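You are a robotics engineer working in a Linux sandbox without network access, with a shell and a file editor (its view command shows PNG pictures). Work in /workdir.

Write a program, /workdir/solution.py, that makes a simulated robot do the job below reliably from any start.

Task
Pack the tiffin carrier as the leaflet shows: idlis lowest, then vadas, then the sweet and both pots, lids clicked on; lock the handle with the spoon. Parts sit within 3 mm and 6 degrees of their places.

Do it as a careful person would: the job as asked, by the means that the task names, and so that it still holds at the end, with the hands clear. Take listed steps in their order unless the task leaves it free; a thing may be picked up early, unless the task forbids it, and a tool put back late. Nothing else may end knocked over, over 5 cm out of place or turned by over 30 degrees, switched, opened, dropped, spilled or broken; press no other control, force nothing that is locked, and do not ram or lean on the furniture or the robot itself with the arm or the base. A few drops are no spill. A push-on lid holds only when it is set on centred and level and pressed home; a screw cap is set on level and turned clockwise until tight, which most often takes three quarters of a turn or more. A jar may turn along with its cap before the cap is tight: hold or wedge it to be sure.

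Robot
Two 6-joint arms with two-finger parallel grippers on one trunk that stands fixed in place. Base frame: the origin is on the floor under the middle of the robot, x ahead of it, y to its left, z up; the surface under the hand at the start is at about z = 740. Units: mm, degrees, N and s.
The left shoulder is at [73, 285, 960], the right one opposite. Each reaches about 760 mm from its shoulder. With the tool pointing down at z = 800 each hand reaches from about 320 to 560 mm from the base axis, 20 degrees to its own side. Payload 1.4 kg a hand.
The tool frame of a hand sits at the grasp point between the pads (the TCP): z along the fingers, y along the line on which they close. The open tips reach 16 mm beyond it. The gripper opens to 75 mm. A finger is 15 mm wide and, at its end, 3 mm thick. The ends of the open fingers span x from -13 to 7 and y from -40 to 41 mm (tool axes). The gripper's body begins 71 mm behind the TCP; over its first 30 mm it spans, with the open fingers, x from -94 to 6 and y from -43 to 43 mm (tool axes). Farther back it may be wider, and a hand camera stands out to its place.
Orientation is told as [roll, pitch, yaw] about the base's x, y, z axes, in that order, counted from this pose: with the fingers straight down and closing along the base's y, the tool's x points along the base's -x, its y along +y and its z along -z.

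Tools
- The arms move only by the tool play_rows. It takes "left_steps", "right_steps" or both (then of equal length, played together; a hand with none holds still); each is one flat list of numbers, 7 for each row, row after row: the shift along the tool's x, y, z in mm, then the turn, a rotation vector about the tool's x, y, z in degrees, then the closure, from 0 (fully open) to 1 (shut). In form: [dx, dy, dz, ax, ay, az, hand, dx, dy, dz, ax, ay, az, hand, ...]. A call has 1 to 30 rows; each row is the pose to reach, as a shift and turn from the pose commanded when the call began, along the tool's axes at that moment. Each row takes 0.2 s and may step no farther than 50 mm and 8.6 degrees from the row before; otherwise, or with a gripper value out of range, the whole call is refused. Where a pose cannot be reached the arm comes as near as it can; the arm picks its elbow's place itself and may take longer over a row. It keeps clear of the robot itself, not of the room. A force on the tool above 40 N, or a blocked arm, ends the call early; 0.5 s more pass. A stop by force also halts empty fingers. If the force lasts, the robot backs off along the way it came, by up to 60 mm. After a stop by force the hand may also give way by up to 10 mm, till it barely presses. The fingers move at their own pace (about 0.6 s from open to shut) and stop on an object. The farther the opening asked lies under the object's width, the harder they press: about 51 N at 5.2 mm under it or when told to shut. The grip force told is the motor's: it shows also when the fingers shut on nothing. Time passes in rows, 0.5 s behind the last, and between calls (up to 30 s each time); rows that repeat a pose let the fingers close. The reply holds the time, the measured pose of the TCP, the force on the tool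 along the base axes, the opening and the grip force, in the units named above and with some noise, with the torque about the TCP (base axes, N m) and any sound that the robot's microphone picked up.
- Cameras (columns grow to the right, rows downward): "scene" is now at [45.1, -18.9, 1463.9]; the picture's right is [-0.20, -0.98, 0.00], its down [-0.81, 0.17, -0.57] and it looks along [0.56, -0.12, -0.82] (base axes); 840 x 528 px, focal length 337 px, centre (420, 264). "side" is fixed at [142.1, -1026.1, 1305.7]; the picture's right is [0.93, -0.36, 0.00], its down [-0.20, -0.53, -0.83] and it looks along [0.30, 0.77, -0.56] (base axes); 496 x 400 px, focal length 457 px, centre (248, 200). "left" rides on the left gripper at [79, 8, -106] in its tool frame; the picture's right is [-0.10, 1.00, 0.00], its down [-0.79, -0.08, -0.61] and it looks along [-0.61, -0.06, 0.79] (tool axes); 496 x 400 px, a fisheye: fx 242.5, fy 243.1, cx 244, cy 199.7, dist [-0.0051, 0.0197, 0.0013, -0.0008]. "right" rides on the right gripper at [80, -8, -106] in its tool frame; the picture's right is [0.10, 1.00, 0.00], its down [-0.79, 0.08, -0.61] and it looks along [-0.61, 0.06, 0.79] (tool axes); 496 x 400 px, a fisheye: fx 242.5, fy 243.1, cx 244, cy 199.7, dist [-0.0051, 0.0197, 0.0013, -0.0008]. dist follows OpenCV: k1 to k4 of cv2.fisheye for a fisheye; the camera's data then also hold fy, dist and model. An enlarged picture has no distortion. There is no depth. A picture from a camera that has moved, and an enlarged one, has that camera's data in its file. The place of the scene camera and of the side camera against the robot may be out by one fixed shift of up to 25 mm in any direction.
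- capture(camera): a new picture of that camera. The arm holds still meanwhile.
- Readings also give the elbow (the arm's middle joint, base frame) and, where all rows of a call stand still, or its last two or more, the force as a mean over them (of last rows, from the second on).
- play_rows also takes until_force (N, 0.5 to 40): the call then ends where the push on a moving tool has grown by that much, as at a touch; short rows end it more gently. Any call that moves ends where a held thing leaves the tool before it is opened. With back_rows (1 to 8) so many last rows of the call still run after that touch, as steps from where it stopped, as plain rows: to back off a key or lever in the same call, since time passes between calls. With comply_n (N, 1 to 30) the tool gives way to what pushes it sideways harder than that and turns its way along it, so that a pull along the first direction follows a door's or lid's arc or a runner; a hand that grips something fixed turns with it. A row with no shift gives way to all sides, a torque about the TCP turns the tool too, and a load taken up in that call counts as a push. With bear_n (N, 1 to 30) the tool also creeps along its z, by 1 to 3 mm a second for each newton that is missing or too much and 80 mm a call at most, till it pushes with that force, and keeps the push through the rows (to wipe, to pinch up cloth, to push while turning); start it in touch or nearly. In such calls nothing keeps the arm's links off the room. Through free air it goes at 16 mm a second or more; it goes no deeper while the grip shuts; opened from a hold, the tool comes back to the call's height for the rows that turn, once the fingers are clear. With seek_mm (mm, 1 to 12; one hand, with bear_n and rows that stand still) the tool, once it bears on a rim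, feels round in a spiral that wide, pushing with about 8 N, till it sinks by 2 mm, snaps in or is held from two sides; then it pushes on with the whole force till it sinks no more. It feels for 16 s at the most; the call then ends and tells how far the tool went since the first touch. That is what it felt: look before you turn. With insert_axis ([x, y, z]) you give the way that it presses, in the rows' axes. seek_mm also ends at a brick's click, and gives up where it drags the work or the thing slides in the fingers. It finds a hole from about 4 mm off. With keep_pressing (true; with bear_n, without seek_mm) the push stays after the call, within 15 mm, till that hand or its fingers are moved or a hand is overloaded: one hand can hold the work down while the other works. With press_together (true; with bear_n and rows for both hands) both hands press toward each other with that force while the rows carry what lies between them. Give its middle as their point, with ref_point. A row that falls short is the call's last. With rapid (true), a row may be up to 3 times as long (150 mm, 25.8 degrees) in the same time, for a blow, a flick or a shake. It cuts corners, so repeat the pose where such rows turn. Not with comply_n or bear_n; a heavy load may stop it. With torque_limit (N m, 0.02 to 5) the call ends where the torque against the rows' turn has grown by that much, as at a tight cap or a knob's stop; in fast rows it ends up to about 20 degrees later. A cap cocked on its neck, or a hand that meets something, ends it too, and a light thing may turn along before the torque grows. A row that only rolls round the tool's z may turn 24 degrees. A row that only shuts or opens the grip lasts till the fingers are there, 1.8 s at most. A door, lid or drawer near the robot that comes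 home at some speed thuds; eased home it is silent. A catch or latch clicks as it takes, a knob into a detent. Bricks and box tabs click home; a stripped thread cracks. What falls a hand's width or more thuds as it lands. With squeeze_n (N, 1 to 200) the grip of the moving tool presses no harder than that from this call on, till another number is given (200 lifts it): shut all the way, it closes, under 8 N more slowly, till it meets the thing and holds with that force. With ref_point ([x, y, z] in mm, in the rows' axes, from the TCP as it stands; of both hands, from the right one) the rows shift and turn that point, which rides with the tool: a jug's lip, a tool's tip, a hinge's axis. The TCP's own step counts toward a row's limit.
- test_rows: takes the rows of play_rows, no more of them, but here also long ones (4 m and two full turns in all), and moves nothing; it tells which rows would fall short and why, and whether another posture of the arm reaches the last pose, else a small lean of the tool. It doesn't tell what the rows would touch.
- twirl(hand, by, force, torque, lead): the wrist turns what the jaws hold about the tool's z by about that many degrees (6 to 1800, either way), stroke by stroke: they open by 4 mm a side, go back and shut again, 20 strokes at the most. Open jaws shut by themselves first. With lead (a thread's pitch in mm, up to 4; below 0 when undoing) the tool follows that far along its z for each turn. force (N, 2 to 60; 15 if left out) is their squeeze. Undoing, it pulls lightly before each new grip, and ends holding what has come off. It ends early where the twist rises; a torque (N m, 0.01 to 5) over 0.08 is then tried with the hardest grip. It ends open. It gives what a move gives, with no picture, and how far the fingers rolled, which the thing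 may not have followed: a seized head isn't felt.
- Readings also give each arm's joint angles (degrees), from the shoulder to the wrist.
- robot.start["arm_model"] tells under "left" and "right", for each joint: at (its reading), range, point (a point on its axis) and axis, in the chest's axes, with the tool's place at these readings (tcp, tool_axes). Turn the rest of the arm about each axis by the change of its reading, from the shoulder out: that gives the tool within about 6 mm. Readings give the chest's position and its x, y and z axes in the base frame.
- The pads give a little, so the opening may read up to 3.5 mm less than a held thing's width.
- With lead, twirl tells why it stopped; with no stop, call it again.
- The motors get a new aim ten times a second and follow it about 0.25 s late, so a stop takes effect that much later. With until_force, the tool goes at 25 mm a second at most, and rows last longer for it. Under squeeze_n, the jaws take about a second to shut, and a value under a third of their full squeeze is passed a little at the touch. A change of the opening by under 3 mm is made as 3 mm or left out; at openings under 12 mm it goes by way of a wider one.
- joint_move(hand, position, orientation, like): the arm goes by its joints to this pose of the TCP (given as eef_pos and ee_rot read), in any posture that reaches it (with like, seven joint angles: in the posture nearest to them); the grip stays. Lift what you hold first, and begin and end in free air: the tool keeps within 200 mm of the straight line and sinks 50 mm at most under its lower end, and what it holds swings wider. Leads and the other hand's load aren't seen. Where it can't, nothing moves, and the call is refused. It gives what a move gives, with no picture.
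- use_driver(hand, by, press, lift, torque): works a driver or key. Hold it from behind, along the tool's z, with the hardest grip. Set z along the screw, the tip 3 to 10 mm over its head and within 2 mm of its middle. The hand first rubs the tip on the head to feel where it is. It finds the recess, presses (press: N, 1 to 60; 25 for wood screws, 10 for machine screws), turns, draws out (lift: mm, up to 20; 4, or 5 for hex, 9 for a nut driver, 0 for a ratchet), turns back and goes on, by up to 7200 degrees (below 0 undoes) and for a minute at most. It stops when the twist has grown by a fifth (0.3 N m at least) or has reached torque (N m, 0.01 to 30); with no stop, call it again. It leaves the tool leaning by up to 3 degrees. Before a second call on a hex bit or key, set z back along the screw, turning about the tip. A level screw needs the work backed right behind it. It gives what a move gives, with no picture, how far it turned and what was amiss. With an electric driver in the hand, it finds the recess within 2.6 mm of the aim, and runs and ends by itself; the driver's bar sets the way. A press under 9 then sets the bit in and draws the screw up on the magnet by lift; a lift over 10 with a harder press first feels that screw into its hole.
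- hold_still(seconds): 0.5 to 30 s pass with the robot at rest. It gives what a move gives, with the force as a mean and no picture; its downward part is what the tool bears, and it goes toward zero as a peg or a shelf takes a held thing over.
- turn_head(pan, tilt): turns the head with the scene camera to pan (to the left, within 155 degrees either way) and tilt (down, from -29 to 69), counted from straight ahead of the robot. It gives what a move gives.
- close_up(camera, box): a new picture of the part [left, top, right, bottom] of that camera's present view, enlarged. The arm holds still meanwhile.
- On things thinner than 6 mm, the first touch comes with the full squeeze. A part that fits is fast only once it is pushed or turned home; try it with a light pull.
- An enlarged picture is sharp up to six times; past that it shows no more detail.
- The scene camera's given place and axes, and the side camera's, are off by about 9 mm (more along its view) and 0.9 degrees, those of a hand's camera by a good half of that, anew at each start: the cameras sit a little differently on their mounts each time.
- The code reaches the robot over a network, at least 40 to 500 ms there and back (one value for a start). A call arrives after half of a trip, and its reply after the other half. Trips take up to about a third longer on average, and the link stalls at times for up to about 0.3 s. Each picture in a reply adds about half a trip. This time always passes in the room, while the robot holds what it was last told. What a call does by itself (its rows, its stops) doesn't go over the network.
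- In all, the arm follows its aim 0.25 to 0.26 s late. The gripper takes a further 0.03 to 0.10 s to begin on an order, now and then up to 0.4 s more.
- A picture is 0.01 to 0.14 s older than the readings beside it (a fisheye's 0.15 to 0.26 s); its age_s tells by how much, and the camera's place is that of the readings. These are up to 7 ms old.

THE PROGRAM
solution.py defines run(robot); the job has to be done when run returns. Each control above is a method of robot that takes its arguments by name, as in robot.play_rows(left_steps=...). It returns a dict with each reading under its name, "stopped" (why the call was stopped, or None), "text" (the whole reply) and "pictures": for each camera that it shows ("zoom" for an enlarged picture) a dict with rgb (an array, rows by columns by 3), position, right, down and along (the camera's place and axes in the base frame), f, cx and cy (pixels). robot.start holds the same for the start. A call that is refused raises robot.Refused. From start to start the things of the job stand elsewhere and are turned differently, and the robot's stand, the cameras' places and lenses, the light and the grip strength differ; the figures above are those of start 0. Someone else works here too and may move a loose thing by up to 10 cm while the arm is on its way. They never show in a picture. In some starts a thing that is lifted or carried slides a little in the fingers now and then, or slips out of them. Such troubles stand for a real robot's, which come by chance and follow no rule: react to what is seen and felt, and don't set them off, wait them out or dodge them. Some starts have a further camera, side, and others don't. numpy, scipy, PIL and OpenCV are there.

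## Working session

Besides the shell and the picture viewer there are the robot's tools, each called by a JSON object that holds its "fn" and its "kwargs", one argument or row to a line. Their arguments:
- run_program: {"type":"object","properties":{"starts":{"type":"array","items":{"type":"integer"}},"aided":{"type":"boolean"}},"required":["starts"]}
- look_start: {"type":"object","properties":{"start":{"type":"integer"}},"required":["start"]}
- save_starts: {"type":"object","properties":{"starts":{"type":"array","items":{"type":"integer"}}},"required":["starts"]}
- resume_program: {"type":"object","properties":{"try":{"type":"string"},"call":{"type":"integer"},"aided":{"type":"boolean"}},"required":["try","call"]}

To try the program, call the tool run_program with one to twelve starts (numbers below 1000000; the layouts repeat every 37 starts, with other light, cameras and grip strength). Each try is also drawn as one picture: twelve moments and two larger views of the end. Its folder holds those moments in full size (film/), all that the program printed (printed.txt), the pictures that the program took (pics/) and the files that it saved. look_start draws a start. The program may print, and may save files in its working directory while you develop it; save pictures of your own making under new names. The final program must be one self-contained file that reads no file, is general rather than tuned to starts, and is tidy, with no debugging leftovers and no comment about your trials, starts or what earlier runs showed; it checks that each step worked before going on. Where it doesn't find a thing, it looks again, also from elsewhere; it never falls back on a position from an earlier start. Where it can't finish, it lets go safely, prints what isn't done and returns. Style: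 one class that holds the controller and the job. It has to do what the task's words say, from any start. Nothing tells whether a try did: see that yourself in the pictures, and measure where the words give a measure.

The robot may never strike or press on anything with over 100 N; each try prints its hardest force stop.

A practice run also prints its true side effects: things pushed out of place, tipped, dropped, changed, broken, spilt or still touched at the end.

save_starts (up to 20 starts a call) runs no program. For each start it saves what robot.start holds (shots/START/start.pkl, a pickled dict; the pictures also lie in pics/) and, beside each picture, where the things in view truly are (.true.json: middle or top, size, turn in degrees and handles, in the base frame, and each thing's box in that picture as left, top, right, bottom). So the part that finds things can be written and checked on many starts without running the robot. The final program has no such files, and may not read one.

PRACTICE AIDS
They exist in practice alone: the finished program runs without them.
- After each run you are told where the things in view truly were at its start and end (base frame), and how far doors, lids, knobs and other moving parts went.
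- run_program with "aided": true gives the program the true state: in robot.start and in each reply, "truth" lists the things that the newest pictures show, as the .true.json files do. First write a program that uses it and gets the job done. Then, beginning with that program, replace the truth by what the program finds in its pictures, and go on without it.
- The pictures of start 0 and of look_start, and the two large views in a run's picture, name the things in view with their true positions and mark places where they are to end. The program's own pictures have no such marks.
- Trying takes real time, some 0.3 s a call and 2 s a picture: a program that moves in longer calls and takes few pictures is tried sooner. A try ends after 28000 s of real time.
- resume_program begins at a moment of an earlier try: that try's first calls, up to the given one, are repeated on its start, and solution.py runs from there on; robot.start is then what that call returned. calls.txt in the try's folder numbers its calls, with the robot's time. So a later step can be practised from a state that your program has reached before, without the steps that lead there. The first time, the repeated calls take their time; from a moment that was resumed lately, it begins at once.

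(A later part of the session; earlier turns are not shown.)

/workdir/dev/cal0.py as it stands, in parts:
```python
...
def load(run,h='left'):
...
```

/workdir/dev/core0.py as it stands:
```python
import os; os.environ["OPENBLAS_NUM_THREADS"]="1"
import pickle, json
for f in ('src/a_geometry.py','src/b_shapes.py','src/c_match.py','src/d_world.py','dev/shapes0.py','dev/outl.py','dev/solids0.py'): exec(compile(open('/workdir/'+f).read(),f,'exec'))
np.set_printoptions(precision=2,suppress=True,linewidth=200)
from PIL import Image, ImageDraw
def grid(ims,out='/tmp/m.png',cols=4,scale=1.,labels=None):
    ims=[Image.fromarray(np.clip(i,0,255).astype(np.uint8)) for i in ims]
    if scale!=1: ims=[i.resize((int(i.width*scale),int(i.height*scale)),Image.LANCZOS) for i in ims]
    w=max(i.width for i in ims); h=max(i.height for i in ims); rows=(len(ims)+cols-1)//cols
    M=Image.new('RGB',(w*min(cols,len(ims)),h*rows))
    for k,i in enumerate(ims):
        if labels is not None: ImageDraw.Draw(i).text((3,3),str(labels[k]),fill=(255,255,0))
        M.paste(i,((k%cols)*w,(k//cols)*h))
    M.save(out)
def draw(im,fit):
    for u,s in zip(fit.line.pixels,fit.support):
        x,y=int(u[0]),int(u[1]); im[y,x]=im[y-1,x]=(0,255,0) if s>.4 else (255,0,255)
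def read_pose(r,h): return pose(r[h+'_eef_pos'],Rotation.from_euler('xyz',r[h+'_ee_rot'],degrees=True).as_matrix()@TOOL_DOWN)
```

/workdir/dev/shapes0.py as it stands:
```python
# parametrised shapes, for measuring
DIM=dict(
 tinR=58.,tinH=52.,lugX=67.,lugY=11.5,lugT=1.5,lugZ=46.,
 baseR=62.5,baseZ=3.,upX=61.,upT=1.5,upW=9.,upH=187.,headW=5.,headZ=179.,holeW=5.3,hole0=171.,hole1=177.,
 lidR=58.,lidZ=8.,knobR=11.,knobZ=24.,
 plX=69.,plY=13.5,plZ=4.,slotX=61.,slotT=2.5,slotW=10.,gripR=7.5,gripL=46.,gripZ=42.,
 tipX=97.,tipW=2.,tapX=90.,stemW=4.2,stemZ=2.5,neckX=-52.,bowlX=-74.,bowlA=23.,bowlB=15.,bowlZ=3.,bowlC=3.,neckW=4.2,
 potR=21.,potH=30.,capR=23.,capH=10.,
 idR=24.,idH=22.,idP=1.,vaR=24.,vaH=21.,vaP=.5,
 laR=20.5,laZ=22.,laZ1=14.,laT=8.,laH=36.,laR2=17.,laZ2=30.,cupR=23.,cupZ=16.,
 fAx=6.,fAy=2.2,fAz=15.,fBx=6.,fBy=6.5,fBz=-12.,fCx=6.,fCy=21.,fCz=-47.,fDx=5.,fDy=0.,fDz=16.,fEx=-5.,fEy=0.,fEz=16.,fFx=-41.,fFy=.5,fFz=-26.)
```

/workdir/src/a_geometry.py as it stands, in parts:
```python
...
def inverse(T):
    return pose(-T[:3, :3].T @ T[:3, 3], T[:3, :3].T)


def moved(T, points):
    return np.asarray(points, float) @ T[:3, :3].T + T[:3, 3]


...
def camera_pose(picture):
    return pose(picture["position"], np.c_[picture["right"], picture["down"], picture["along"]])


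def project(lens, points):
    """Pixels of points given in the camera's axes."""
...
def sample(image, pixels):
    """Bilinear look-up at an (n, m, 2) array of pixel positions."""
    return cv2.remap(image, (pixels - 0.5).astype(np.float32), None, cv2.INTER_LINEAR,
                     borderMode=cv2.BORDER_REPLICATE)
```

View /tmp/m.png

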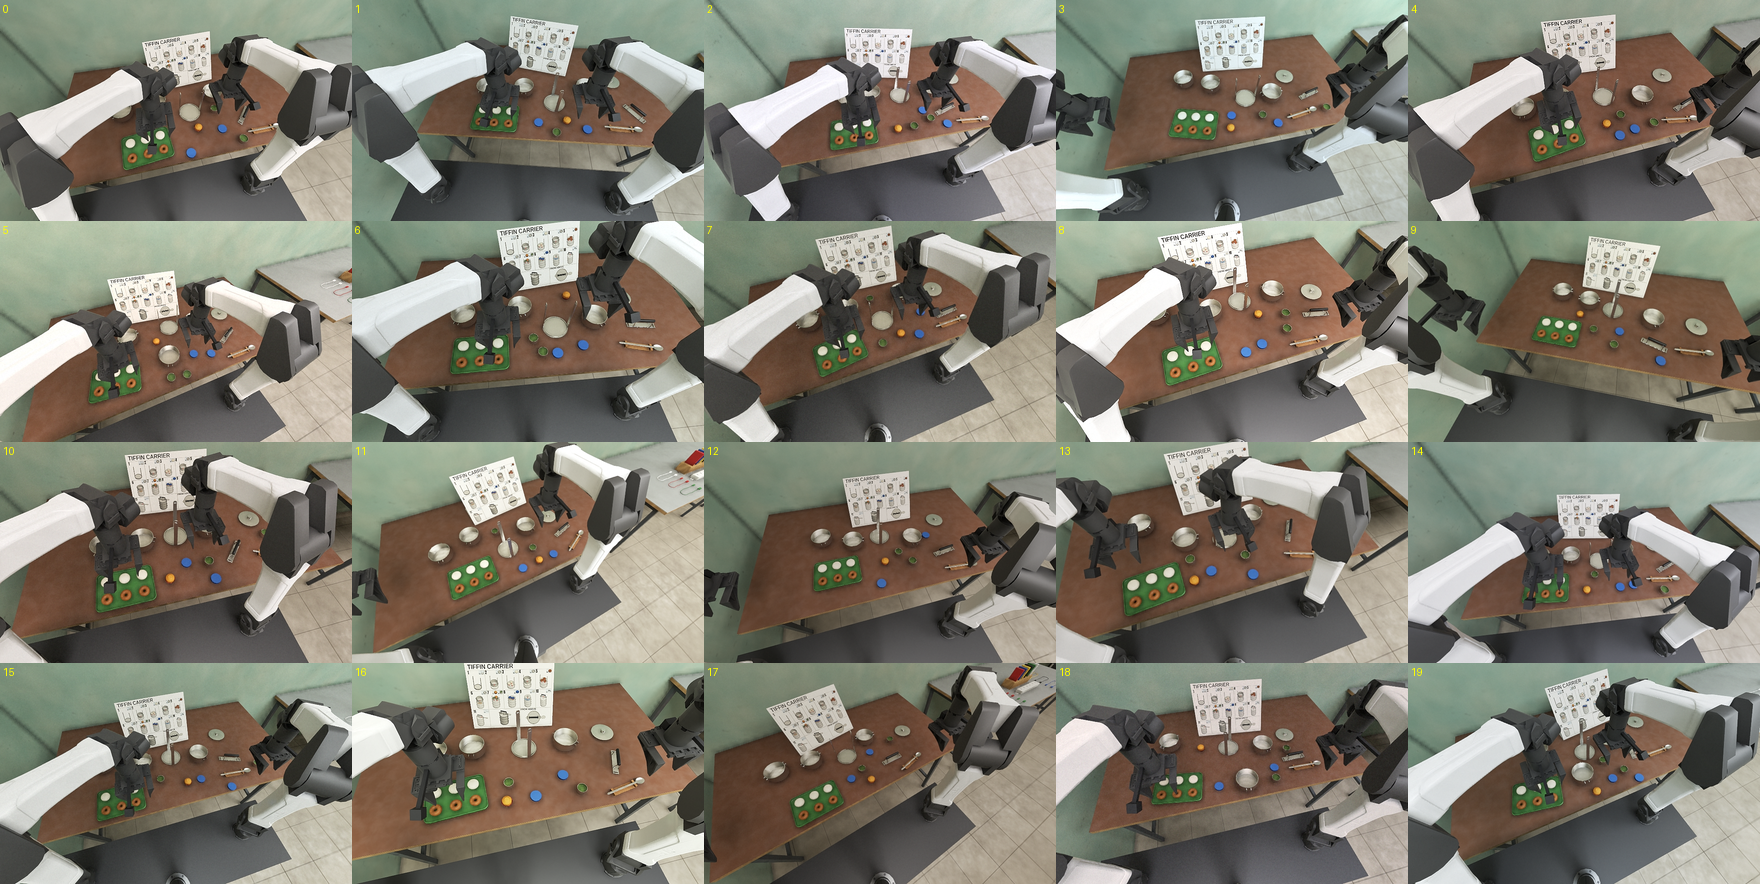

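{"fn": "run_program", "kwargs": {
  "starts": [0,3,5,7,8,9,10,11,13,16,17,18],
  "aided": true
}}

```text
start 0: the program ran to its end; ended at 7 s after 8 calls; force stops 0; side effects: none; picture: runs/013_start0/film.png
truly, at the start (base frame, mm): tiffin frame middle [496.0, -198.0, 833.0], turned 89.0 degrees; tiffin tin middle [595.0, -13.0, 766.0], turned -27.0 degrees; tiffin tin middle [592.0, -367.0, 766.0], turned 97.0 degrees; tiffin tin middle [566.0, 191.0, 766.0], turned -54.0 degrees; idli middle [366.0, 153.0, 755.0], turned -85.0 degrees; vada middle [288.0, 146.0, 754.0], turned -85.0 degrees; idli middle [372.0, 75.0, 755.0], turned -85.0 degrees; vada middle [294.0, 69.0, 754.0], turned -85.0 degrees; idli middle [378.0, -3.0, 755.0], turned -85.0 degrees; vada middle [301.0, -9.0, 754.0], turned -85.0 degrees; chutney pot middle [264.0, -421.0, 755.0], turned -159.0 degrees; chutney pot middle [476.0, -341.0, 755.0], turned 57.0 degrees; laddoo sweet middle [379.0, -215.0, 758.0], turned -168.0 degrees; tiffin lid middle [652.0, -545.0, 752.0], turned 178.0 degrees; carrying handle middle [407.0, -504.0, 765.0], turned 135.0 degrees; tiffin spoon middle [298.0, -566.0, 754.0], turned -90.0 degrees
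truly, at the end (base frame, mm): tiffin frame middle [496.0, -198.0, 833.0], turned 89.0 degrees; tiffin tin middle [595.0, -13.0, 766.0], turned -27.0 degrees; tiffin tin middle [592.0, -367.0, 766.0], turned 97.0 degrees; tiffin tin middle [566.0, 191.0, 766.0], turned -54.0 degrees; idli middle [366.0, 153.0, 755.0], turned -85.0 degrees; vada middle [288.0, 146.0, 754.0], turned -85.0 degrees; idli middle [372.0, 75.0, 755.0], turned -85.0 degrees; vada middle [294.0, 69.0, 754.0], turned -85.0 degrees; idli middle [378.0, -3.0, 755.0], turned -85.0 degrees; vada middle [301.0, -9.0, 754.0], turned -85.0 degrees; chutney pot middle [264.0, -421.0, 755.0], turned -159.0 degrees; chutney pot middle [476.0, -341.0, 755.0], turned 57.0 degrees; laddoo sweet middle [379.0, -215.0, 758.0], turned -168.0 degrees; tiffin lid middle [652.0, -545.0, 752.0], turned 178.0 degrees; carrying handle middle [407.0, -504.0, 765.0], turned 135.0 degrees; tiffin spoon middle [298.0, -566.0, 754.0], turned -90.0 degrees

start 3: the program ran to its end; ended at 8 s after 8 calls; force stops 0; side effects: none; picture: runs/013_start3/film.png
truly, at the start (base frame, mm): tiffin frame middle [488.0, -211.0, 833.0], turned -91.0 degrees; tiffin tin middle [619.0, -17.0, 766.0], turned 10.0 degrees; tiffin tin middle [475.0, -370.0, 766.0], turned 94.0 degrees; tiffin tin middle [694.0, 149.0, 766.0], turned -25.0 degrees; idli middle [432.0, 172.0, 755.0], turned -106.0 degrees; vada middle [357.0, 194.0, 754.0], turned -106.0 degrees; idli middle [410.0, 97.0, 755.0], turned -106.0 degrees; vada middle [335.0, 119.0, 754.0], turned -106.0 degrees; idli middle [388.0, 23.0, 755.0], turned -106.0 degrees; vada middle [314.0, 44.0, 754.0], turned -106.0 degrees; chutney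 pot middle [342.0, -275.0, 755.0], turned 58.0 degrees; chutney pot middle [316.0, -655.0, 755.0], turned 46.0 degrees; laddoo sweet middle [304.0, -83.0, 758.0], turned -31.0 degrees; tiffin lid middle [608.0, -519.0, 752.0], turned -88.0 degrees; carrying handle middle [436.0, -613.0, 765.0], turned -75.0 degrees; tiffin spoon middle [315.0, -504.0, 754.0], turned -83.0 degrees
truly, at the end (base frame, mm): tiffin frame middle [488.0, -211.0, 833.0], turned -91.0 degrees; tiffin tin middle [619.0, -17.0, 766.0], turned 10.0 degrees; tiffin tin middle [475.0, -370.0, 766.0], turned 94.0 degrees; tiffin tin middle [694.0, 149.0, 766.0], turned -25.0 degrees; idli middle [432.0, 172.0, 755.0], turned -106.0 degrees; vada middle [357.0, 194.0, 754.0], turned -106.0 degrees; idli middle [410.0, 97.0, 755.0], turned -106.0 degrees; vada middle [335.0, 119.0, 754.0], turned -106.0 degrees; idli middle [388.0, 23.0, 755.0], turned -106.0 degrees; vada middle [314.0, 44.0, 754.0], turned -106.0 degrees; chutney pot middle [342.0, -275.0, 755.0], turned 58.0 degrees; chutney pot middle [316.0, -655.0, 755.0], turned 46.0 degrees; laddoo sweet middle [304.0, -83.0, 758.0], turned -31.0 degrees; tiffin lid middle [608.0, -519.0, 752.0], turned -88.0 degrees; carrying handle middle [436.0, -613.0, 765.0], turned -75.0 degrees; tiffin spoon middle [315.0, -504.0, 754.0], turned -83.0 degrees

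start 5: the program ran to its end; ended at 8 s after 8 calls; force stops 0; side effects: none; picture: runs/013_start5/film.png
truly, at the start (base frame, mm): tiffin frame middle [613.0, -226.0, 833.0], turned -91.0 degrees; tiffin tin middle [391.0, -150.0, 766.0], turned -15.0 degrees; tiffin tin middle [583.0, -397.0, 766.0], turned 60.0 degrees; tiffin tin middle [608.0, 45.0, 766.0], turned 101.0 degrees; idli middle [424.0, 226.0, 755.0], turned -97.0 degrees; vada middle [347.0, 236.0, 754.0], turned -97.0 degrees; idli middle [414.0, 149.0, 755.0], turned -97.0 degrees; vada middle [337.0, 159.0, 754.0], turned -97.0 degrees; idli middle [404.0, 71.0, 755.0], turned -97.0 degrees; vada middle [327.0, 82.0, 754.0], turned -97.0 degrees; chutney pot middle [274.0, -117.0, 755.0], turned 0.0 degrees; chutney pot middle [259.0, -200.0, 755.0], turned 59.0 degrees; laddoo sweet middle [522.0, -111.0, 758.0], turned 19.0 degrees; tiffin lid middle [591.0, -614.0, 752.0], turned 169.0 degrees; carrying handle middle [403.0, -552.0, 765.0], turned 119.0 degrees; tiffin spoon middle [266.0, -556.0, 754.0], turned -90.0 degrees
truly, at the end (base frame, mm): tiffin frame middle [613.0, -226.0, 833.0], turned -91.0 degrees; tiffin tin middle [391.0, -150.0, 766.0], turned -15.0 degrees; tiffin tin middle [583.0, -397.0, 766.0], turned 60.0 degrees; tiffin tin middle [608.0, 45.0, 766.0], turned 101.0 degrees; idli middle [424.0, 226.0, 755.0], turned -97.0 degrees; vada middle [347.0, 236.0, 754.0], turned -97.0 degrees; idli middle [414.0, 149.0, 755.0], turned -97.0 degrees; vada middle [337.0, 159.0, 754.0], turned -97.0 degrees; idli middle [404.0, 71.0, 755.0], turned -97.0 degrees; vada middle [327.0, 82.0, 754.0], turned -97.0 degrees; chutney pot middle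 [274.0, -117.0, 755.0], turned 0.0 degrees; chutney pot middle [259.0, -200.0, 755.0], turned 59.0 degrees; laddoo sweet middle [522.0, -111.0, 758.0], turned 19.0 degrees; tiffin lid middle [591.0, -614.0, 752.0], turned 169.0 degrees; carrying handle middle [403.0, -552.0, 765.0], turned 119.0 degrees; tiffin spoon middle [266.0, -556.0, 754.0], turned -90.0 degrees

start 7: the program ran to its end; ended at 7 s after 8 calls; force stops 0; side effects: none; picture: runs/013_start7/film.png
truly, at the start (base frame, mm): tiffin frame middle [452.0, -195.0, 833.0], turned 93.0 degrees; tiffin tin middle [577.0, -35.0, 766.0], turned 20.0 degrees; tiffin tin middle [584.0, -360.0, 766.0], turned -21.0 degrees; tiffin tin middle [576.0, 191.0, 766.0], turned 116.0 degrees; idli middle [376.0, 152.0, 755.0], turned -84.0 degrees; vada middle [299.0, 144.0, 754.0], turned -84.0 degrees; idli middle [385.0, 74.0, 755.0], turned -84.0 degrees; vada middle [307.0, 66.0, 754.0], turned -84.0 degrees; idli middle [393.0, -3.0, 755.0], turned -84.0 degrees; vada middle [315.0, -11.0, 754.0], turned -84.0 degrees; chutney pot middle [610.0, -175.0, 755.0], turned -145.0 degrees; chutney pot middle [308.0, -148.0, 755.0], turned 151.0 degrees; laddoo sweet middle [331.0, -258.0, 758.0], turned 154.0 degrees; tiffin lid middle [559.0, -575.0, 752.0], turned 70.0 degrees; carrying handle middle [375.0, -562.0, 765.0], turned -85.0 degrees; tiffin spoon middle [306.0, -549.0, 754.0], turned -89.0 degrees
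truly, at the end (base frame, mm): tiffin frame middle [452.0, -195.0, 833.0], turned 93.0 degrees; tiffin tin middle [577.0, -35.0, 766.0], turned 20.0 degrees; tiffin tin middle [584.0, -360.0, 766.0], turned -21.0 degrees; tiffin tin middle [576.0, 191.0, 766.0], turned 116.0 degrees; idli middle [376.0, 152.0, 755.0], turned -84.0 degrees; vada middle [299.0, 144.0, 754.0], turned -84.0 degrees; idli middle [385.0, 74.0, 755.0], turned -84.0 degrees; vada middle [307.0, 66.0, 754.0], turned -84.0 degrees; idli middle [393.0, -3.0, 755.0], turned -84.0 degrees; vada middle [315.0, -11.0, 754.0], turned -84.0 degrees; chutney pot middle [610.0, -175.0, 755.0], turned -145.0 degrees; chutney pot middle [308.0, -148.0, 755.0], turned 151.0 degrees; laddoo sweet middle [331.0, -258.0, 758.0], turned 154.0 degrees; tiffin lid middle [559.0, -575.0, 752.0], turned 70.0 degrees; carrying handle middle [375.0, -562.0, 765.0], turned -85.0 degrees; tiffin spoon middle [306.0, -549.0, 754.0], turned -89.0 degrees

start 8: the program ran to its end; ended at 5 s after 8 calls; force stops 0; side effects: none; picture: runs/013_start8/film.png
truly, at the start (base frame, mm): tiffin frame middle [599.0, -228.0, 833.0], turned 9.0 degrees; tiffin tin middle [564.0, -56.0, 766.0], turned -19.0 degrees; tiffin tin middle [596.0, -417.0, 766.0], turned -136.0 degrees; tiffin tin middle [627.0, 216.0, 766.0], turned -124.0 degrees; idli middle [373.0, 168.0, 755.0], turned -88.0 degrees; vada middle [295.0, 166.0, 754.0], turned -88.0 degrees; idli middle [376.0, 90.0, 755.0], turned -88.0 degrees; vada middle [298.0, 88.0, 754.0], turned -88.0 degrees; idli middle [379.0, 12.0, 755.0], turned -88.0 degrees; vada middle [301.0, 10.0, 754.0], turned -88.0 degrees; chutney pot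 middle [437.0, -426.0, 755.0], turned 22.0 degrees; chutney pot middle [349.0, -390.0, 755.0], turned 100.0 degrees; laddoo sweet middle [477.0, -289.0, 758.0], turned 178.0 degrees; tiffin lid middle [541.0, -645.0, 752.0], turned -97.0 degrees; carrying handle middle [395.0, -588.0, 765.0], turned -103.0 degrees; tiffin spoon middle [262.0, -465.0, 754.0], turned -94.0 degrees
truly, at the end (base frame, mm): tiffin frame middle [599.0, -228.0, 833.0], turned 9.0 degrees; tiffin tin middle [564.0, -56.0, 766.0], turned -19.0 degrees; tiffin tin middle [596.0, -417.0, 766.0], turned -136.0 degrees; tiffin tin middle [627.0, 216.0, 766.0], turned -124.0 degrees; idli middle [373.0, 168.0, 755.0], turned -88.0 degrees; vada middle [295.0, 166.0, 754.0], turned -88.0 degrees; idli middle [376.0, 90.0, 755.0], turned -88.0 degrees; vada middle [298.0, 88.0, 754.0], turned -88.0 degrees; idli middle [379.0, 12.0, 755.0], turned -88.0 degrees; vada middle [301.0, 10.0, 754.0], turned -88.0 degrees; chutney pot middle [437.0, -426.0, 755.0], turned 22.0 degrees; chutney pot middle [349.0, -390.0, 755.0], turned 100.0 degrees; laddoo sweet middle [477.0, -289.0, 758.0], turned 178.0 degrees; tiffin lid middle [541.0, -645.0, 752.0], turned -97.0 degrees; carrying handle middle [395.0, -588.0, 765.0], turned -103.0 degrees; tiffin spoon middle [262.0, -465.0, 754.0], turned -94.0 degrees

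start 9: the program ran to its end; ended at 9 s after 8 calls; force stops 0; side effects: none; picture: runs/013_start9/film.png
truly, at the start (base frame, mm): tiffin frame middle [683.0, -65.0, 833.0], turned 179.0 degrees; tiffin tin middle [714.0, 91.0, 766.0], turned 92.0 degrees; tiffin tin middle [636.0, -293.0, 766.0], turned -164.0 degrees; tiffin tin middle [758.0, 275.0, 766.0], turned 97.0 degrees; idli middle [505.0, 308.0, 755.0], turned -91.0 degrees; vada middle [427.0, 310.0, 754.0], turned -91.0 degrees; idli middle [504.0, 230.0, 755.0], turned -91.0 degrees; vada middle [426.0, 232.0, 754.0], turned -91.0 degrees; idli middle [503.0, 152.0, 755.0], turned -91.0 degrees; vada middle [425.0, 154.0, 754.0], turned -91.0 degrees; chutney pot middle [503.0, 32.0, 755.0], turned -162.0 degrees; chutney pot middle [427.0, -87.0, 755.0], turned 58.0 degrees; laddoo sweet middle [600.0, 128.0, 758.0], turned -125.0 degrees; tiffin lid middle [646.0, -551.0, 752.0], turned -46.0 degrees; carrying handle middle [476.0, -301.0, 765.0], turned 71.0 degrees; tiffin spoon middle [471.0, -497.0, 754.0], turned -86.0 degrees
truly, at the end (base frame, mm): tiffin frame middle [683.0, -65.0, 833.0], turned 179.0 degrees; tiffin tin middle [714.0, 91.0, 766.0], turned 92.0 degrees; tiffin tin middle [636.0, -293.0, 766.0], turned -164.0 degrees; tiffin tin middle [758.0, 275.0, 766.0], turned 97.0 degrees; idli middle [505.0, 308.0, 755.0], turned -91.0 degrees; vada middle [427.0, 310.0, 754.0], turned -91.0 degrees; idli middle [504.0, 230.0, 755.0], turned -91.0 degrees; vada middle [426.0, 232.0, 754.0], turned -91.0 degrees; idli middle [503.0, 152.0, 755.0], turned -91.0 degrees; vada middle [425.0, 154.0, 754.0], turned -91.0 degrees; chutney pot middle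 [503.0, 32.0, 755.0], turned -162.0 degrees; chutney pot middle [427.0, -87.0, 755.0], turned 58.0 degrees; laddoo sweet middle [600.0, 128.0, 758.0], turned -125.0 degrees; tiffin lid middle [646.0, -551.0, 752.0], turned -46.0 degrees; carrying handle middle [476.0, -301.0, 765.0], turned 71.0 degrees; tiffin spoon middle [471.0, -497.0, 754.0], turned -86.0 degrees

start 10: the program ran to its end; ended at 7 s after 8 calls; force stops 0; side effects: none; picture: runs/013_start10/film.png
truly, at the start (base frame, mm): tiffin frame middle [561.0, -170.0, 833.0], turned -11.0 degrees; tiffin tin middle [551.0, 3.0, 766.0], turned 71.0 degrees; tiffin tin middle [567.0, -343.0, 766.0], turned -5.0 degrees; tiffin tin middle [556.0, 195.0, 766.0], turned -24.0 degrees; idli middle [366.0, 185.0, 755.0], turned -89.0 degrees; vada middle [288.0, 184.0, 754.0], turned -89.0 degrees; idli middle [367.0, 107.0, 755.0], turned -89.0 degrees; vada middle [289.0, 106.0, 754.0], turned -89.0 degrees; idli middle [368.0, 29.0, 755.0], turned -89.0 degrees; vada middle [290.0, 28.0, 754.0], turned -89.0 degrees; chutney pot middle [461.0, -637.0, 755.0], turned 27.0 degrees; chutney pot middle [364.0, -290.0, 755.0], turned 121.0 degrees; laddoo sweet middle [321.0, -92.0, 758.0], turned -160.0 degrees; tiffin lid middle [589.0, -613.0, 752.0], turned -24.0 degrees; carrying handle middle [399.0, -439.0, 765.0], turned 138.0 degrees; tiffin spoon middle [334.0, -615.0, 754.0], turned -116.0 degrees
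truly, at the end (base frame, mm): tiffin frame middle [561.0, -170.0, 833.0], turned -11.0 degrees; tiffin tin middle [551.0, 3.0, 766.0], turned 71.0 degrees; tiffin tin middle [567.0, -343.0, 766.0], turned -5.0 degrees; tiffin tin middle [556.0, 195.0, 766.0], turned -24.0 degrees; idli middle [366.0, 185.0, 755.0], turned -89.0 degrees; vada middle [288.0, 184.0, 754.0], turned -89.0 degrees; idli middle [367.0, 107.0, 755.0], turned -89.0 degrees; vada middle [289.0, 106.0, 754.0], turned -89.0 degrees; idli middle [368.0, 29.0, 755.0], turned -89.0 degrees; vada middle [290.0, 28.0, 754.0], turned -89.0 degrees; chutney pot middle [461.0, -637.0, 755.0], turned 27.0 degrees; chutney pot middle [364.0, -290.0, 755.0], turned 121.0 degrees; laddoo sweet middle [321.0, -92.0, 758.0], turned -160.0 degrees; tiffin lid middle [589.0, -613.0, 752.0], turned -24.0 degrees; carrying handle middle [399.0, -439.0, 765.0], turned 138.0 degrees; tiffin spoon middle [334.0, -615.0, 754.0], turned -116.0 degrees

start 11: the program ran to its end; ended at 5 s after 8 calls; force stops 0; side effects: none; picture: runs/013_start11/film.png
truly, at the start (base frame, mm): tiffin frame middle [449.0, -114.0, 833.0], turned -177.0 degrees; tiffin tin middle [623.0, 70.0, 766.0], turned -18.0 degrees; tiffin tin middle [546.0, -282.0, 766.0], turned 19.0 degrees; tiffin tin middle [572.0, 252.0, 766.0], turned 176.0 degrees; idli middle [407.0, 204.0, 755.0], turned -90.0 degrees; vada middle [329.0, 204.0, 754.0], turned -90.0 degrees; idli middle [407.0, 126.0, 755.0], turned -90.0 degrees; vada middle [329.0, 126.0, 754.0], turned -90.0 degrees; idli middle [406.0, 48.0, 755.0], turned -90.0 degrees; vada middle [328.0, 48.0, 754.0], turned -90.0 degrees; chutney pot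 middle [597.0, -85.0, 755.0], turned -150.0 degrees; chutney pot middle [378.0, -249.0, 755.0], turned -103.0 degrees; laddoo sweet middle [291.0, -247.0, 758.0], turned -158.0 degrees; tiffin lid middle [578.0, -473.0, 752.0], turned 9.0 degrees; carrying handle middle [426.0, -499.0, 765.0], turned 108.0 degrees; tiffin spoon middle [312.0, -524.0, 754.0], turned -61.0 degrees
truly, at the end (base frame, mm): tiffin frame middle [449.0, -114.0, 833.0], turned -177.0 degrees; tiffin tin middle [623.0, 70.0, 766.0], turned -18.0 degrees; tiffin tin middle [546.0, -282.0, 766.0], turned 19.0 degrees; tiffin tin middle [572.0, 252.0, 766.0], turned 176.0 degrees; idli middle [407.0, 204.0, 755.0], turned -90.0 degrees; vada middle [329.0, 204.0, 754.0], turned -90.0 degrees; idli middle [407.0, 126.0, 755.0], turned -90.0 degrees; vada middle [329.0, 126.0, 754.0], turned -90.0 degrees; idli middle [406.0, 48.0, 755.0], turned -90.0 degrees; vada middle [328.0, 48.0, 754.0], turned -90.0 degrees; chutney pot middle [597.0, -85.0, 755.0], turned -150.0 degrees; chutney pot middle [378.0, -249.0, 755.0], turned -103.0 degrees; laddoo sweet middle [291.0, -247.0, 758.0], turned -158.0 degrees; tiffin lid middle [578.0, -473.0, 752.0], turned 9.0 degrees; carrying handle middle [426.0, -499.0, 765.0], turned 108.0 degrees; tiffin spoon middle [312.0, -524.0, 754.0], turned -61.0 degrees

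start 13: the program ran to its end; ended at 8 s after 8 calls; force stops 0; side effects: none; picture: runs/013_start13/film.png
truly, at the start (base frame, mm): tiffin frame middle [506.0, -123.0, 833.0], turned -67.0 degrees; tiffin tin middle [539.0, 69.0, 766.0], turned 80.0 degrees; tiffin tin middle [593.0, -297.0, 766.0], turned 101.0 degrees; tiffin tin middle [699.0, 277.0, 766.0], turned 36.0 degrees; idli middle [377.0, 328.0, 755.0], turned -85.0 degrees; vada middle [300.0, 321.0, 754.0], turned -85.0 degrees; idli middle [384.0, 250.0, 755.0], turned -85.0 degrees; vada middle [306.0, 243.0, 754.0], turned -85.0 degrees; idli middle [391.0, 173.0, 755.0], turned -85.0 degrees; vada middle [313.0, 166.0, 754.0], turned -85.0 degrees; chutney pot middle [368.0, -185.0, 755.0], turned 10.0 degrees; chutney pot middle [423.0, 67.0, 755.0], turned 137.0 degrees; laddoo sweet middle [318.0, 69.0, 758.0], turned 88.0 degrees; tiffin lid middle [697.0, -476.0, 752.0], turned 122.0 degrees; carrying handle middle [450.0, -460.0, 765.0], turned 149.0 degrees; tiffin spoon middle [296.0, -462.0, 754.0], turned -109.0 degrees
truly, at the end (base frame, mm): tiffin frame middle [506.0, -123.0, 833.0], turned -67.0 degrees; tiffin tin middle [539.0, 69.0, 766.0], turned 80.0 degrees; tiffin tin middle [593.0, -297.0, 766.0], turned 101.0 degrees; tiffin tin middle [699.0, 277.0, 766.0], turned 36.0 degrees; idli middle [377.0, 328.0, 755.0], turned -85.0 degrees; vada middle [300.0, 321.0, 754.0], turned -85.0 degrees; idli middle [384.0, 250.0, 755.0], turned -85.0 degrees; vada middle [306.0, 243.0, 754.0], turned -85.0 degrees; idli middle [391.0, 173.0, 755.0], turned -85.0 degrees; vada middle [313.0, 166.0, 754.0], turned -85.0 degrees; chutney pot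 middle [368.0, -185.0, 755.0], turned 10.0 degrees; chutney pot middle [423.0, 67.0, 755.0], turned 137.0 degrees; laddoo sweet middle [318.0, 69.0, 758.0], turned 88.0 degrees; tiffin lid middle [697.0, -476.0, 752.0], turned 122.0 degrees; carrying handle middle [450.0, -460.0, 765.0], turned 149.0 degrees; tiffin spoon middle [296.0, -462.0, 754.0], turned -109.0 degrees

start 16: the program ran to its end; ended at 6 s after 8 calls; force stops 0; side effects: none; picture: runs/013_start16/film.png
truly, at the start (base frame, mm): tiffin frame middle [639.0, -153.0, 833.0], turned -167.0 degrees; tiffin tin middle [674.0, 91.0, 766.0], turned -7.0 degrees; tiffin tin middle [630.0, -360.0, 766.0], turned -139.0 degrees; tiffin tin middle [671.0, 262.0, 766.0], turned 173.0 degrees; idli middle [465.0, 259.0, 755.0], turned -86.0 degrees; vada middle [387.0, 254.0, 754.0], turned -86.0 degrees; idli middle [470.0, 181.0, 755.0], turned -86.0 degrees; vada middle [392.0, 176.0, 754.0], turned -86.0 degrees; idli middle [475.0, 104.0, 755.0], turned -86.0 degrees; vada middle [397.0, 98.0, 754.0], turned -86.0 degrees; chutney pot middle [445.0, -48.0, 755.0], turned 98.0 degrees; chutney pot middle [355.0, -346.0, 755.0], turned -172.0 degrees; laddoo sweet middle [366.0, -27.0, 758.0], turned 59.0 degrees; tiffin lid middle [659.0, -583.0, 752.0], turned 40.0 degrees; carrying handle middle [466.0, -562.0, 765.0], turned -22.0 degrees; tiffin spoon middle [328.0, -541.0, 754.0], turned -80.0 degrees
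truly, at the end (base frame, mm): tiffin frame middle [639.0, -153.0, 833.0], turned -167.0 degrees; tiffin tin middle [674.0, 91.0, 766.0], turned -7.0 degrees; tiffin tin middle [630.0, -360.0, 766.0], turned -139.0 degrees; tiffin tin middle [671.0, 262.0, 766.0], turned 173.0 degrees; idli middle [465.0, 259.0, 755.0], turned -86.0 degrees; vada middle [387.0, 254.0, 754.0], turned -86.0 degrees; idli middle [470.0, 181.0, 755.0], turned -86.0 degrees; vada middle [392.0, 176.0, 754.0], turned -86.0 degrees; idli middle [475.0, 104.0, 755.0], turned -86.0 degrees; vada middle [397.0, 98.0, 754.0], turned -86.0 degrees; chutney pot middle [445.0, -48.0, 755.0], turned 98.0 degrees; chutney pot middle [355.0, -346.0, 755.0], turned -172.0 degrees; laddoo sweet middle [366.0, -27.0, 758.0], turned 59.0 degrees; tiffin lid middle [659.0, -583.0, 752.0], turned 40.0 degrees; carrying handle middle [466.0, -562.0, 765.0], turned -22.0 degrees; tiffin spoon middle [328.0, -541.0, 754.0], turned -80.0 degrees

start 17: the program ran to its end; ended at 5 s after 8 calls; force stops 0; side effects: none; picture: runs/013_start17/film.png
truly, at the start (base frame, mm): tiffin frame middle [638.0, -150.0, 833.0], turned -91.0 degrees; tiffin tin middle [701.0, 55.0, 766.0], turned -68.0 degrees; tiffin tin middle [712.0, -325.0, 766.0], turned -104.0 degrees; tiffin tin middle [721.0, 258.0, 766.0], turned -62.0 degrees; idli middle [468.0, 195.0, 755.0], turned -90.0 degrees; vada middle [390.0, 194.0, 754.0], turned -90.0 degrees; idli middle [468.0, 117.0, 755.0], turned -90.0 degrees; vada middle [390.0, 116.0, 754.0], turned -90.0 degrees; idli middle [468.0, 39.0, 755.0], turned -90.0 degrees; vada middle [390.0, 38.0, 754.0], turned -90.0 degrees; chutney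 pot middle [606.0, -469.0, 755.0], turned 147.0 degrees; chutney pot middle [484.0, -186.0, 755.0], turned 119.0 degrees; laddoo sweet middle [392.0, -198.0, 758.0], turned 57.0 degrees; tiffin lid middle [646.0, -611.0, 752.0], turned -3.0 degrees; carrying handle middle [462.0, -390.0, 765.0], turned 90.0 degrees; tiffin spoon middle [379.0, -481.0, 754.0], turned -76.0 degrees
truly, at the end (base frame, mm): tiffin frame middle [638.0, -150.0, 833.0], turned -91.0 degrees; tiffin tin middle [701.0, 55.0, 766.0], turned -68.0 degrees; tiffin tin middle [712.0, -325.0, 766.0], turned -104.0 degrees; tiffin tin middle [721.0, 258.0, 766.0], turned -62.0 degrees; idli middle [468.0, 195.0, 755.0], turned -90.0 degrees; vada middle [390.0, 194.0, 754.0], turned -90.0 degrees; idli middle [468.0, 117.0, 755.0], turned -90.0 degrees; vada middle [390.0, 116.0, 754.0], turned -90.0 degrees; idli middle [468.0, 39.0, 755.0], turned -90.0 degrees; vada middle [390.0, 38.0, 754.0], turned -90.0 degrees; chutney pot middle [606.0, -469.0, 755.0], turned 147.0 degrees; chutney pot middle [484.0, -186.0, 755.0], turned 119.0 degrees; laddoo sweet middle [392.0, -198.0, 758.0], turned 57.0 degrees; tiffin lid middle [646.0, -611.0, 752.0], turned -3.0 degrees; carrying handle middle [462.0, -390.0, 765.0], turned 90.0 degrees; tiffin spoon middle [379.0, -481.0, 754.0], turned -76.0 degrees

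start 18: the program ran to its end; ended at 8 s after 8 calls; force stops 0; side effects: none; picture: runs/013_start18/film.png
truly, at the start (base frame, mm): tiffin frame middle [678.0, -123.0, 833.0], turned 158.0 degrees; tiffin tin middle [408.0, -165.0, 766.0], turned 172.0 degrees; tiffin tin middle [631.0, -327.0, 766.0], turned 15.0 degrees; tiffin tin middle [776.0, 227.0, 766.0], turned 137.0 degrees; idli middle [506.0, 266.0, 755.0], turned -98.0 degrees; vada middle [429.0, 276.0, 754.0], turned -98.0 degrees; idli middle [496.0, 188.0, 755.0], turned -98.0 degrees; vada middle [418.0, 199.0, 754.0], turned -98.0 degrees; idli middle [485.0, 111.0, 755.0], turned -98.0 degrees; vada middle [408.0, 122.0, 754.0], turned -98.0 degrees; chutney pot middle [390.0, -322.0, 755.0], turned -49.0 degrees; chutney pot middle [573.0, -463.0, 755.0], turned -7.0 degrees; laddoo sweet middle [701.0, 46.0, 758.0], turned 108.0 degrees; tiffin lid middle [703.0, -512.0, 752.0], turned -22.0 degrees; carrying handle middle [511.0, -486.0, 765.0], turned -89.0 degrees; tiffin spoon middle [437.0, -519.0, 754.0], turned -91.0 degrees
truly, at the end (base frame, mm): tiffin frame middle [678.0, -123.0, 833.0], turned 158.0 degrees; tiffin tin middle [408.0, -165.0, 766.0], turned 172.0 degrees; tiffin tin middle [631.0, -327.0, 766.0], turned 15.0 degrees; tiffin tin middle [776.0, 227.0, 766.0], turned 137.0 degrees; idli middle [506.0, 266.0, 755.0], turned -98.0 degrees; vada middle [429.0, 276.0, 754.0], turned -98.0 degrees; idli middle [496.0, 188.0, 755.0], turned -98.0 degrees; vada middle [418.0, 199.0, 754.0], turned -98.0 degrees; idli middle [485.0, 111.0, 755.0], turned -98.0 degrees; vada middle [408.0, 122.0, 754.0], turned -98.0 degrees; chutney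 pot middle [390.0, -322.0, 755.0], turned -49.0 degrees; chutney pot middle [573.0, -463.0, 755.0], turned -7.0 degrees; laddoo sweet middle [701.0, 46.0, 758.0], turned 108.0 degrees; tiffin lid middle [703.0, -512.0, 752.0], turned -22.0 degrees; carrying handle middle [511.0, -486.0, 765.0], turned -89.0 degrees; tiffin spoon middle [437.0, -519.0, 754.0], turned -91.0 degrees
```

```bash
cd /workdir; cat > dev/ortho0.py <<'EOF'
import sys; sys.path.insert(0,'/workdir/dev')
from core0 import *
def ortho(pics,z=740,st=2.):
    X,Y=np.meshgrid(np.arange(1050,150,-st),np.arange(560,-860,-st),indexing='ij'); P=np.stack([X,Y,0*X+z],-1).reshape(-1,3)
    out=np.zeros(X.shape+(3,),np.float32)
    for c in pics:
        u=project(c,moved(inverse(camera_pose(c)),P)).reshape(X.shape+(2,)); H,W=c['rgb'].shape[:2]
        ok=(u>2).all(-1)&(u<(W-2,H-2)).all(-1); out[ok]=sample(cv2.GaussianBlur(c['rgb'].astype(np.float32),(0,0),.7),u)[ok]
    return out
ims=[]
for s in (9,13,17,18):
    L=pickle.load(open(f'/workdir/runs/013_start{s}/log.pkl','rb')); P=[e['pic'] for e in L if e['kind']=='pic']
    ims.append(ortho(P)); print([round(p['f']) for p in P])
grid(ims,cols=2)
EOF
python dev/ortho0.py
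```

```text
[349, 917, 1014, 1107, 1188]
[395, 917, 1014, 1107, 1188]
[328, 917, 1013, 1107, 1188]
[359, 917, 1013, 1107, 1188]
```

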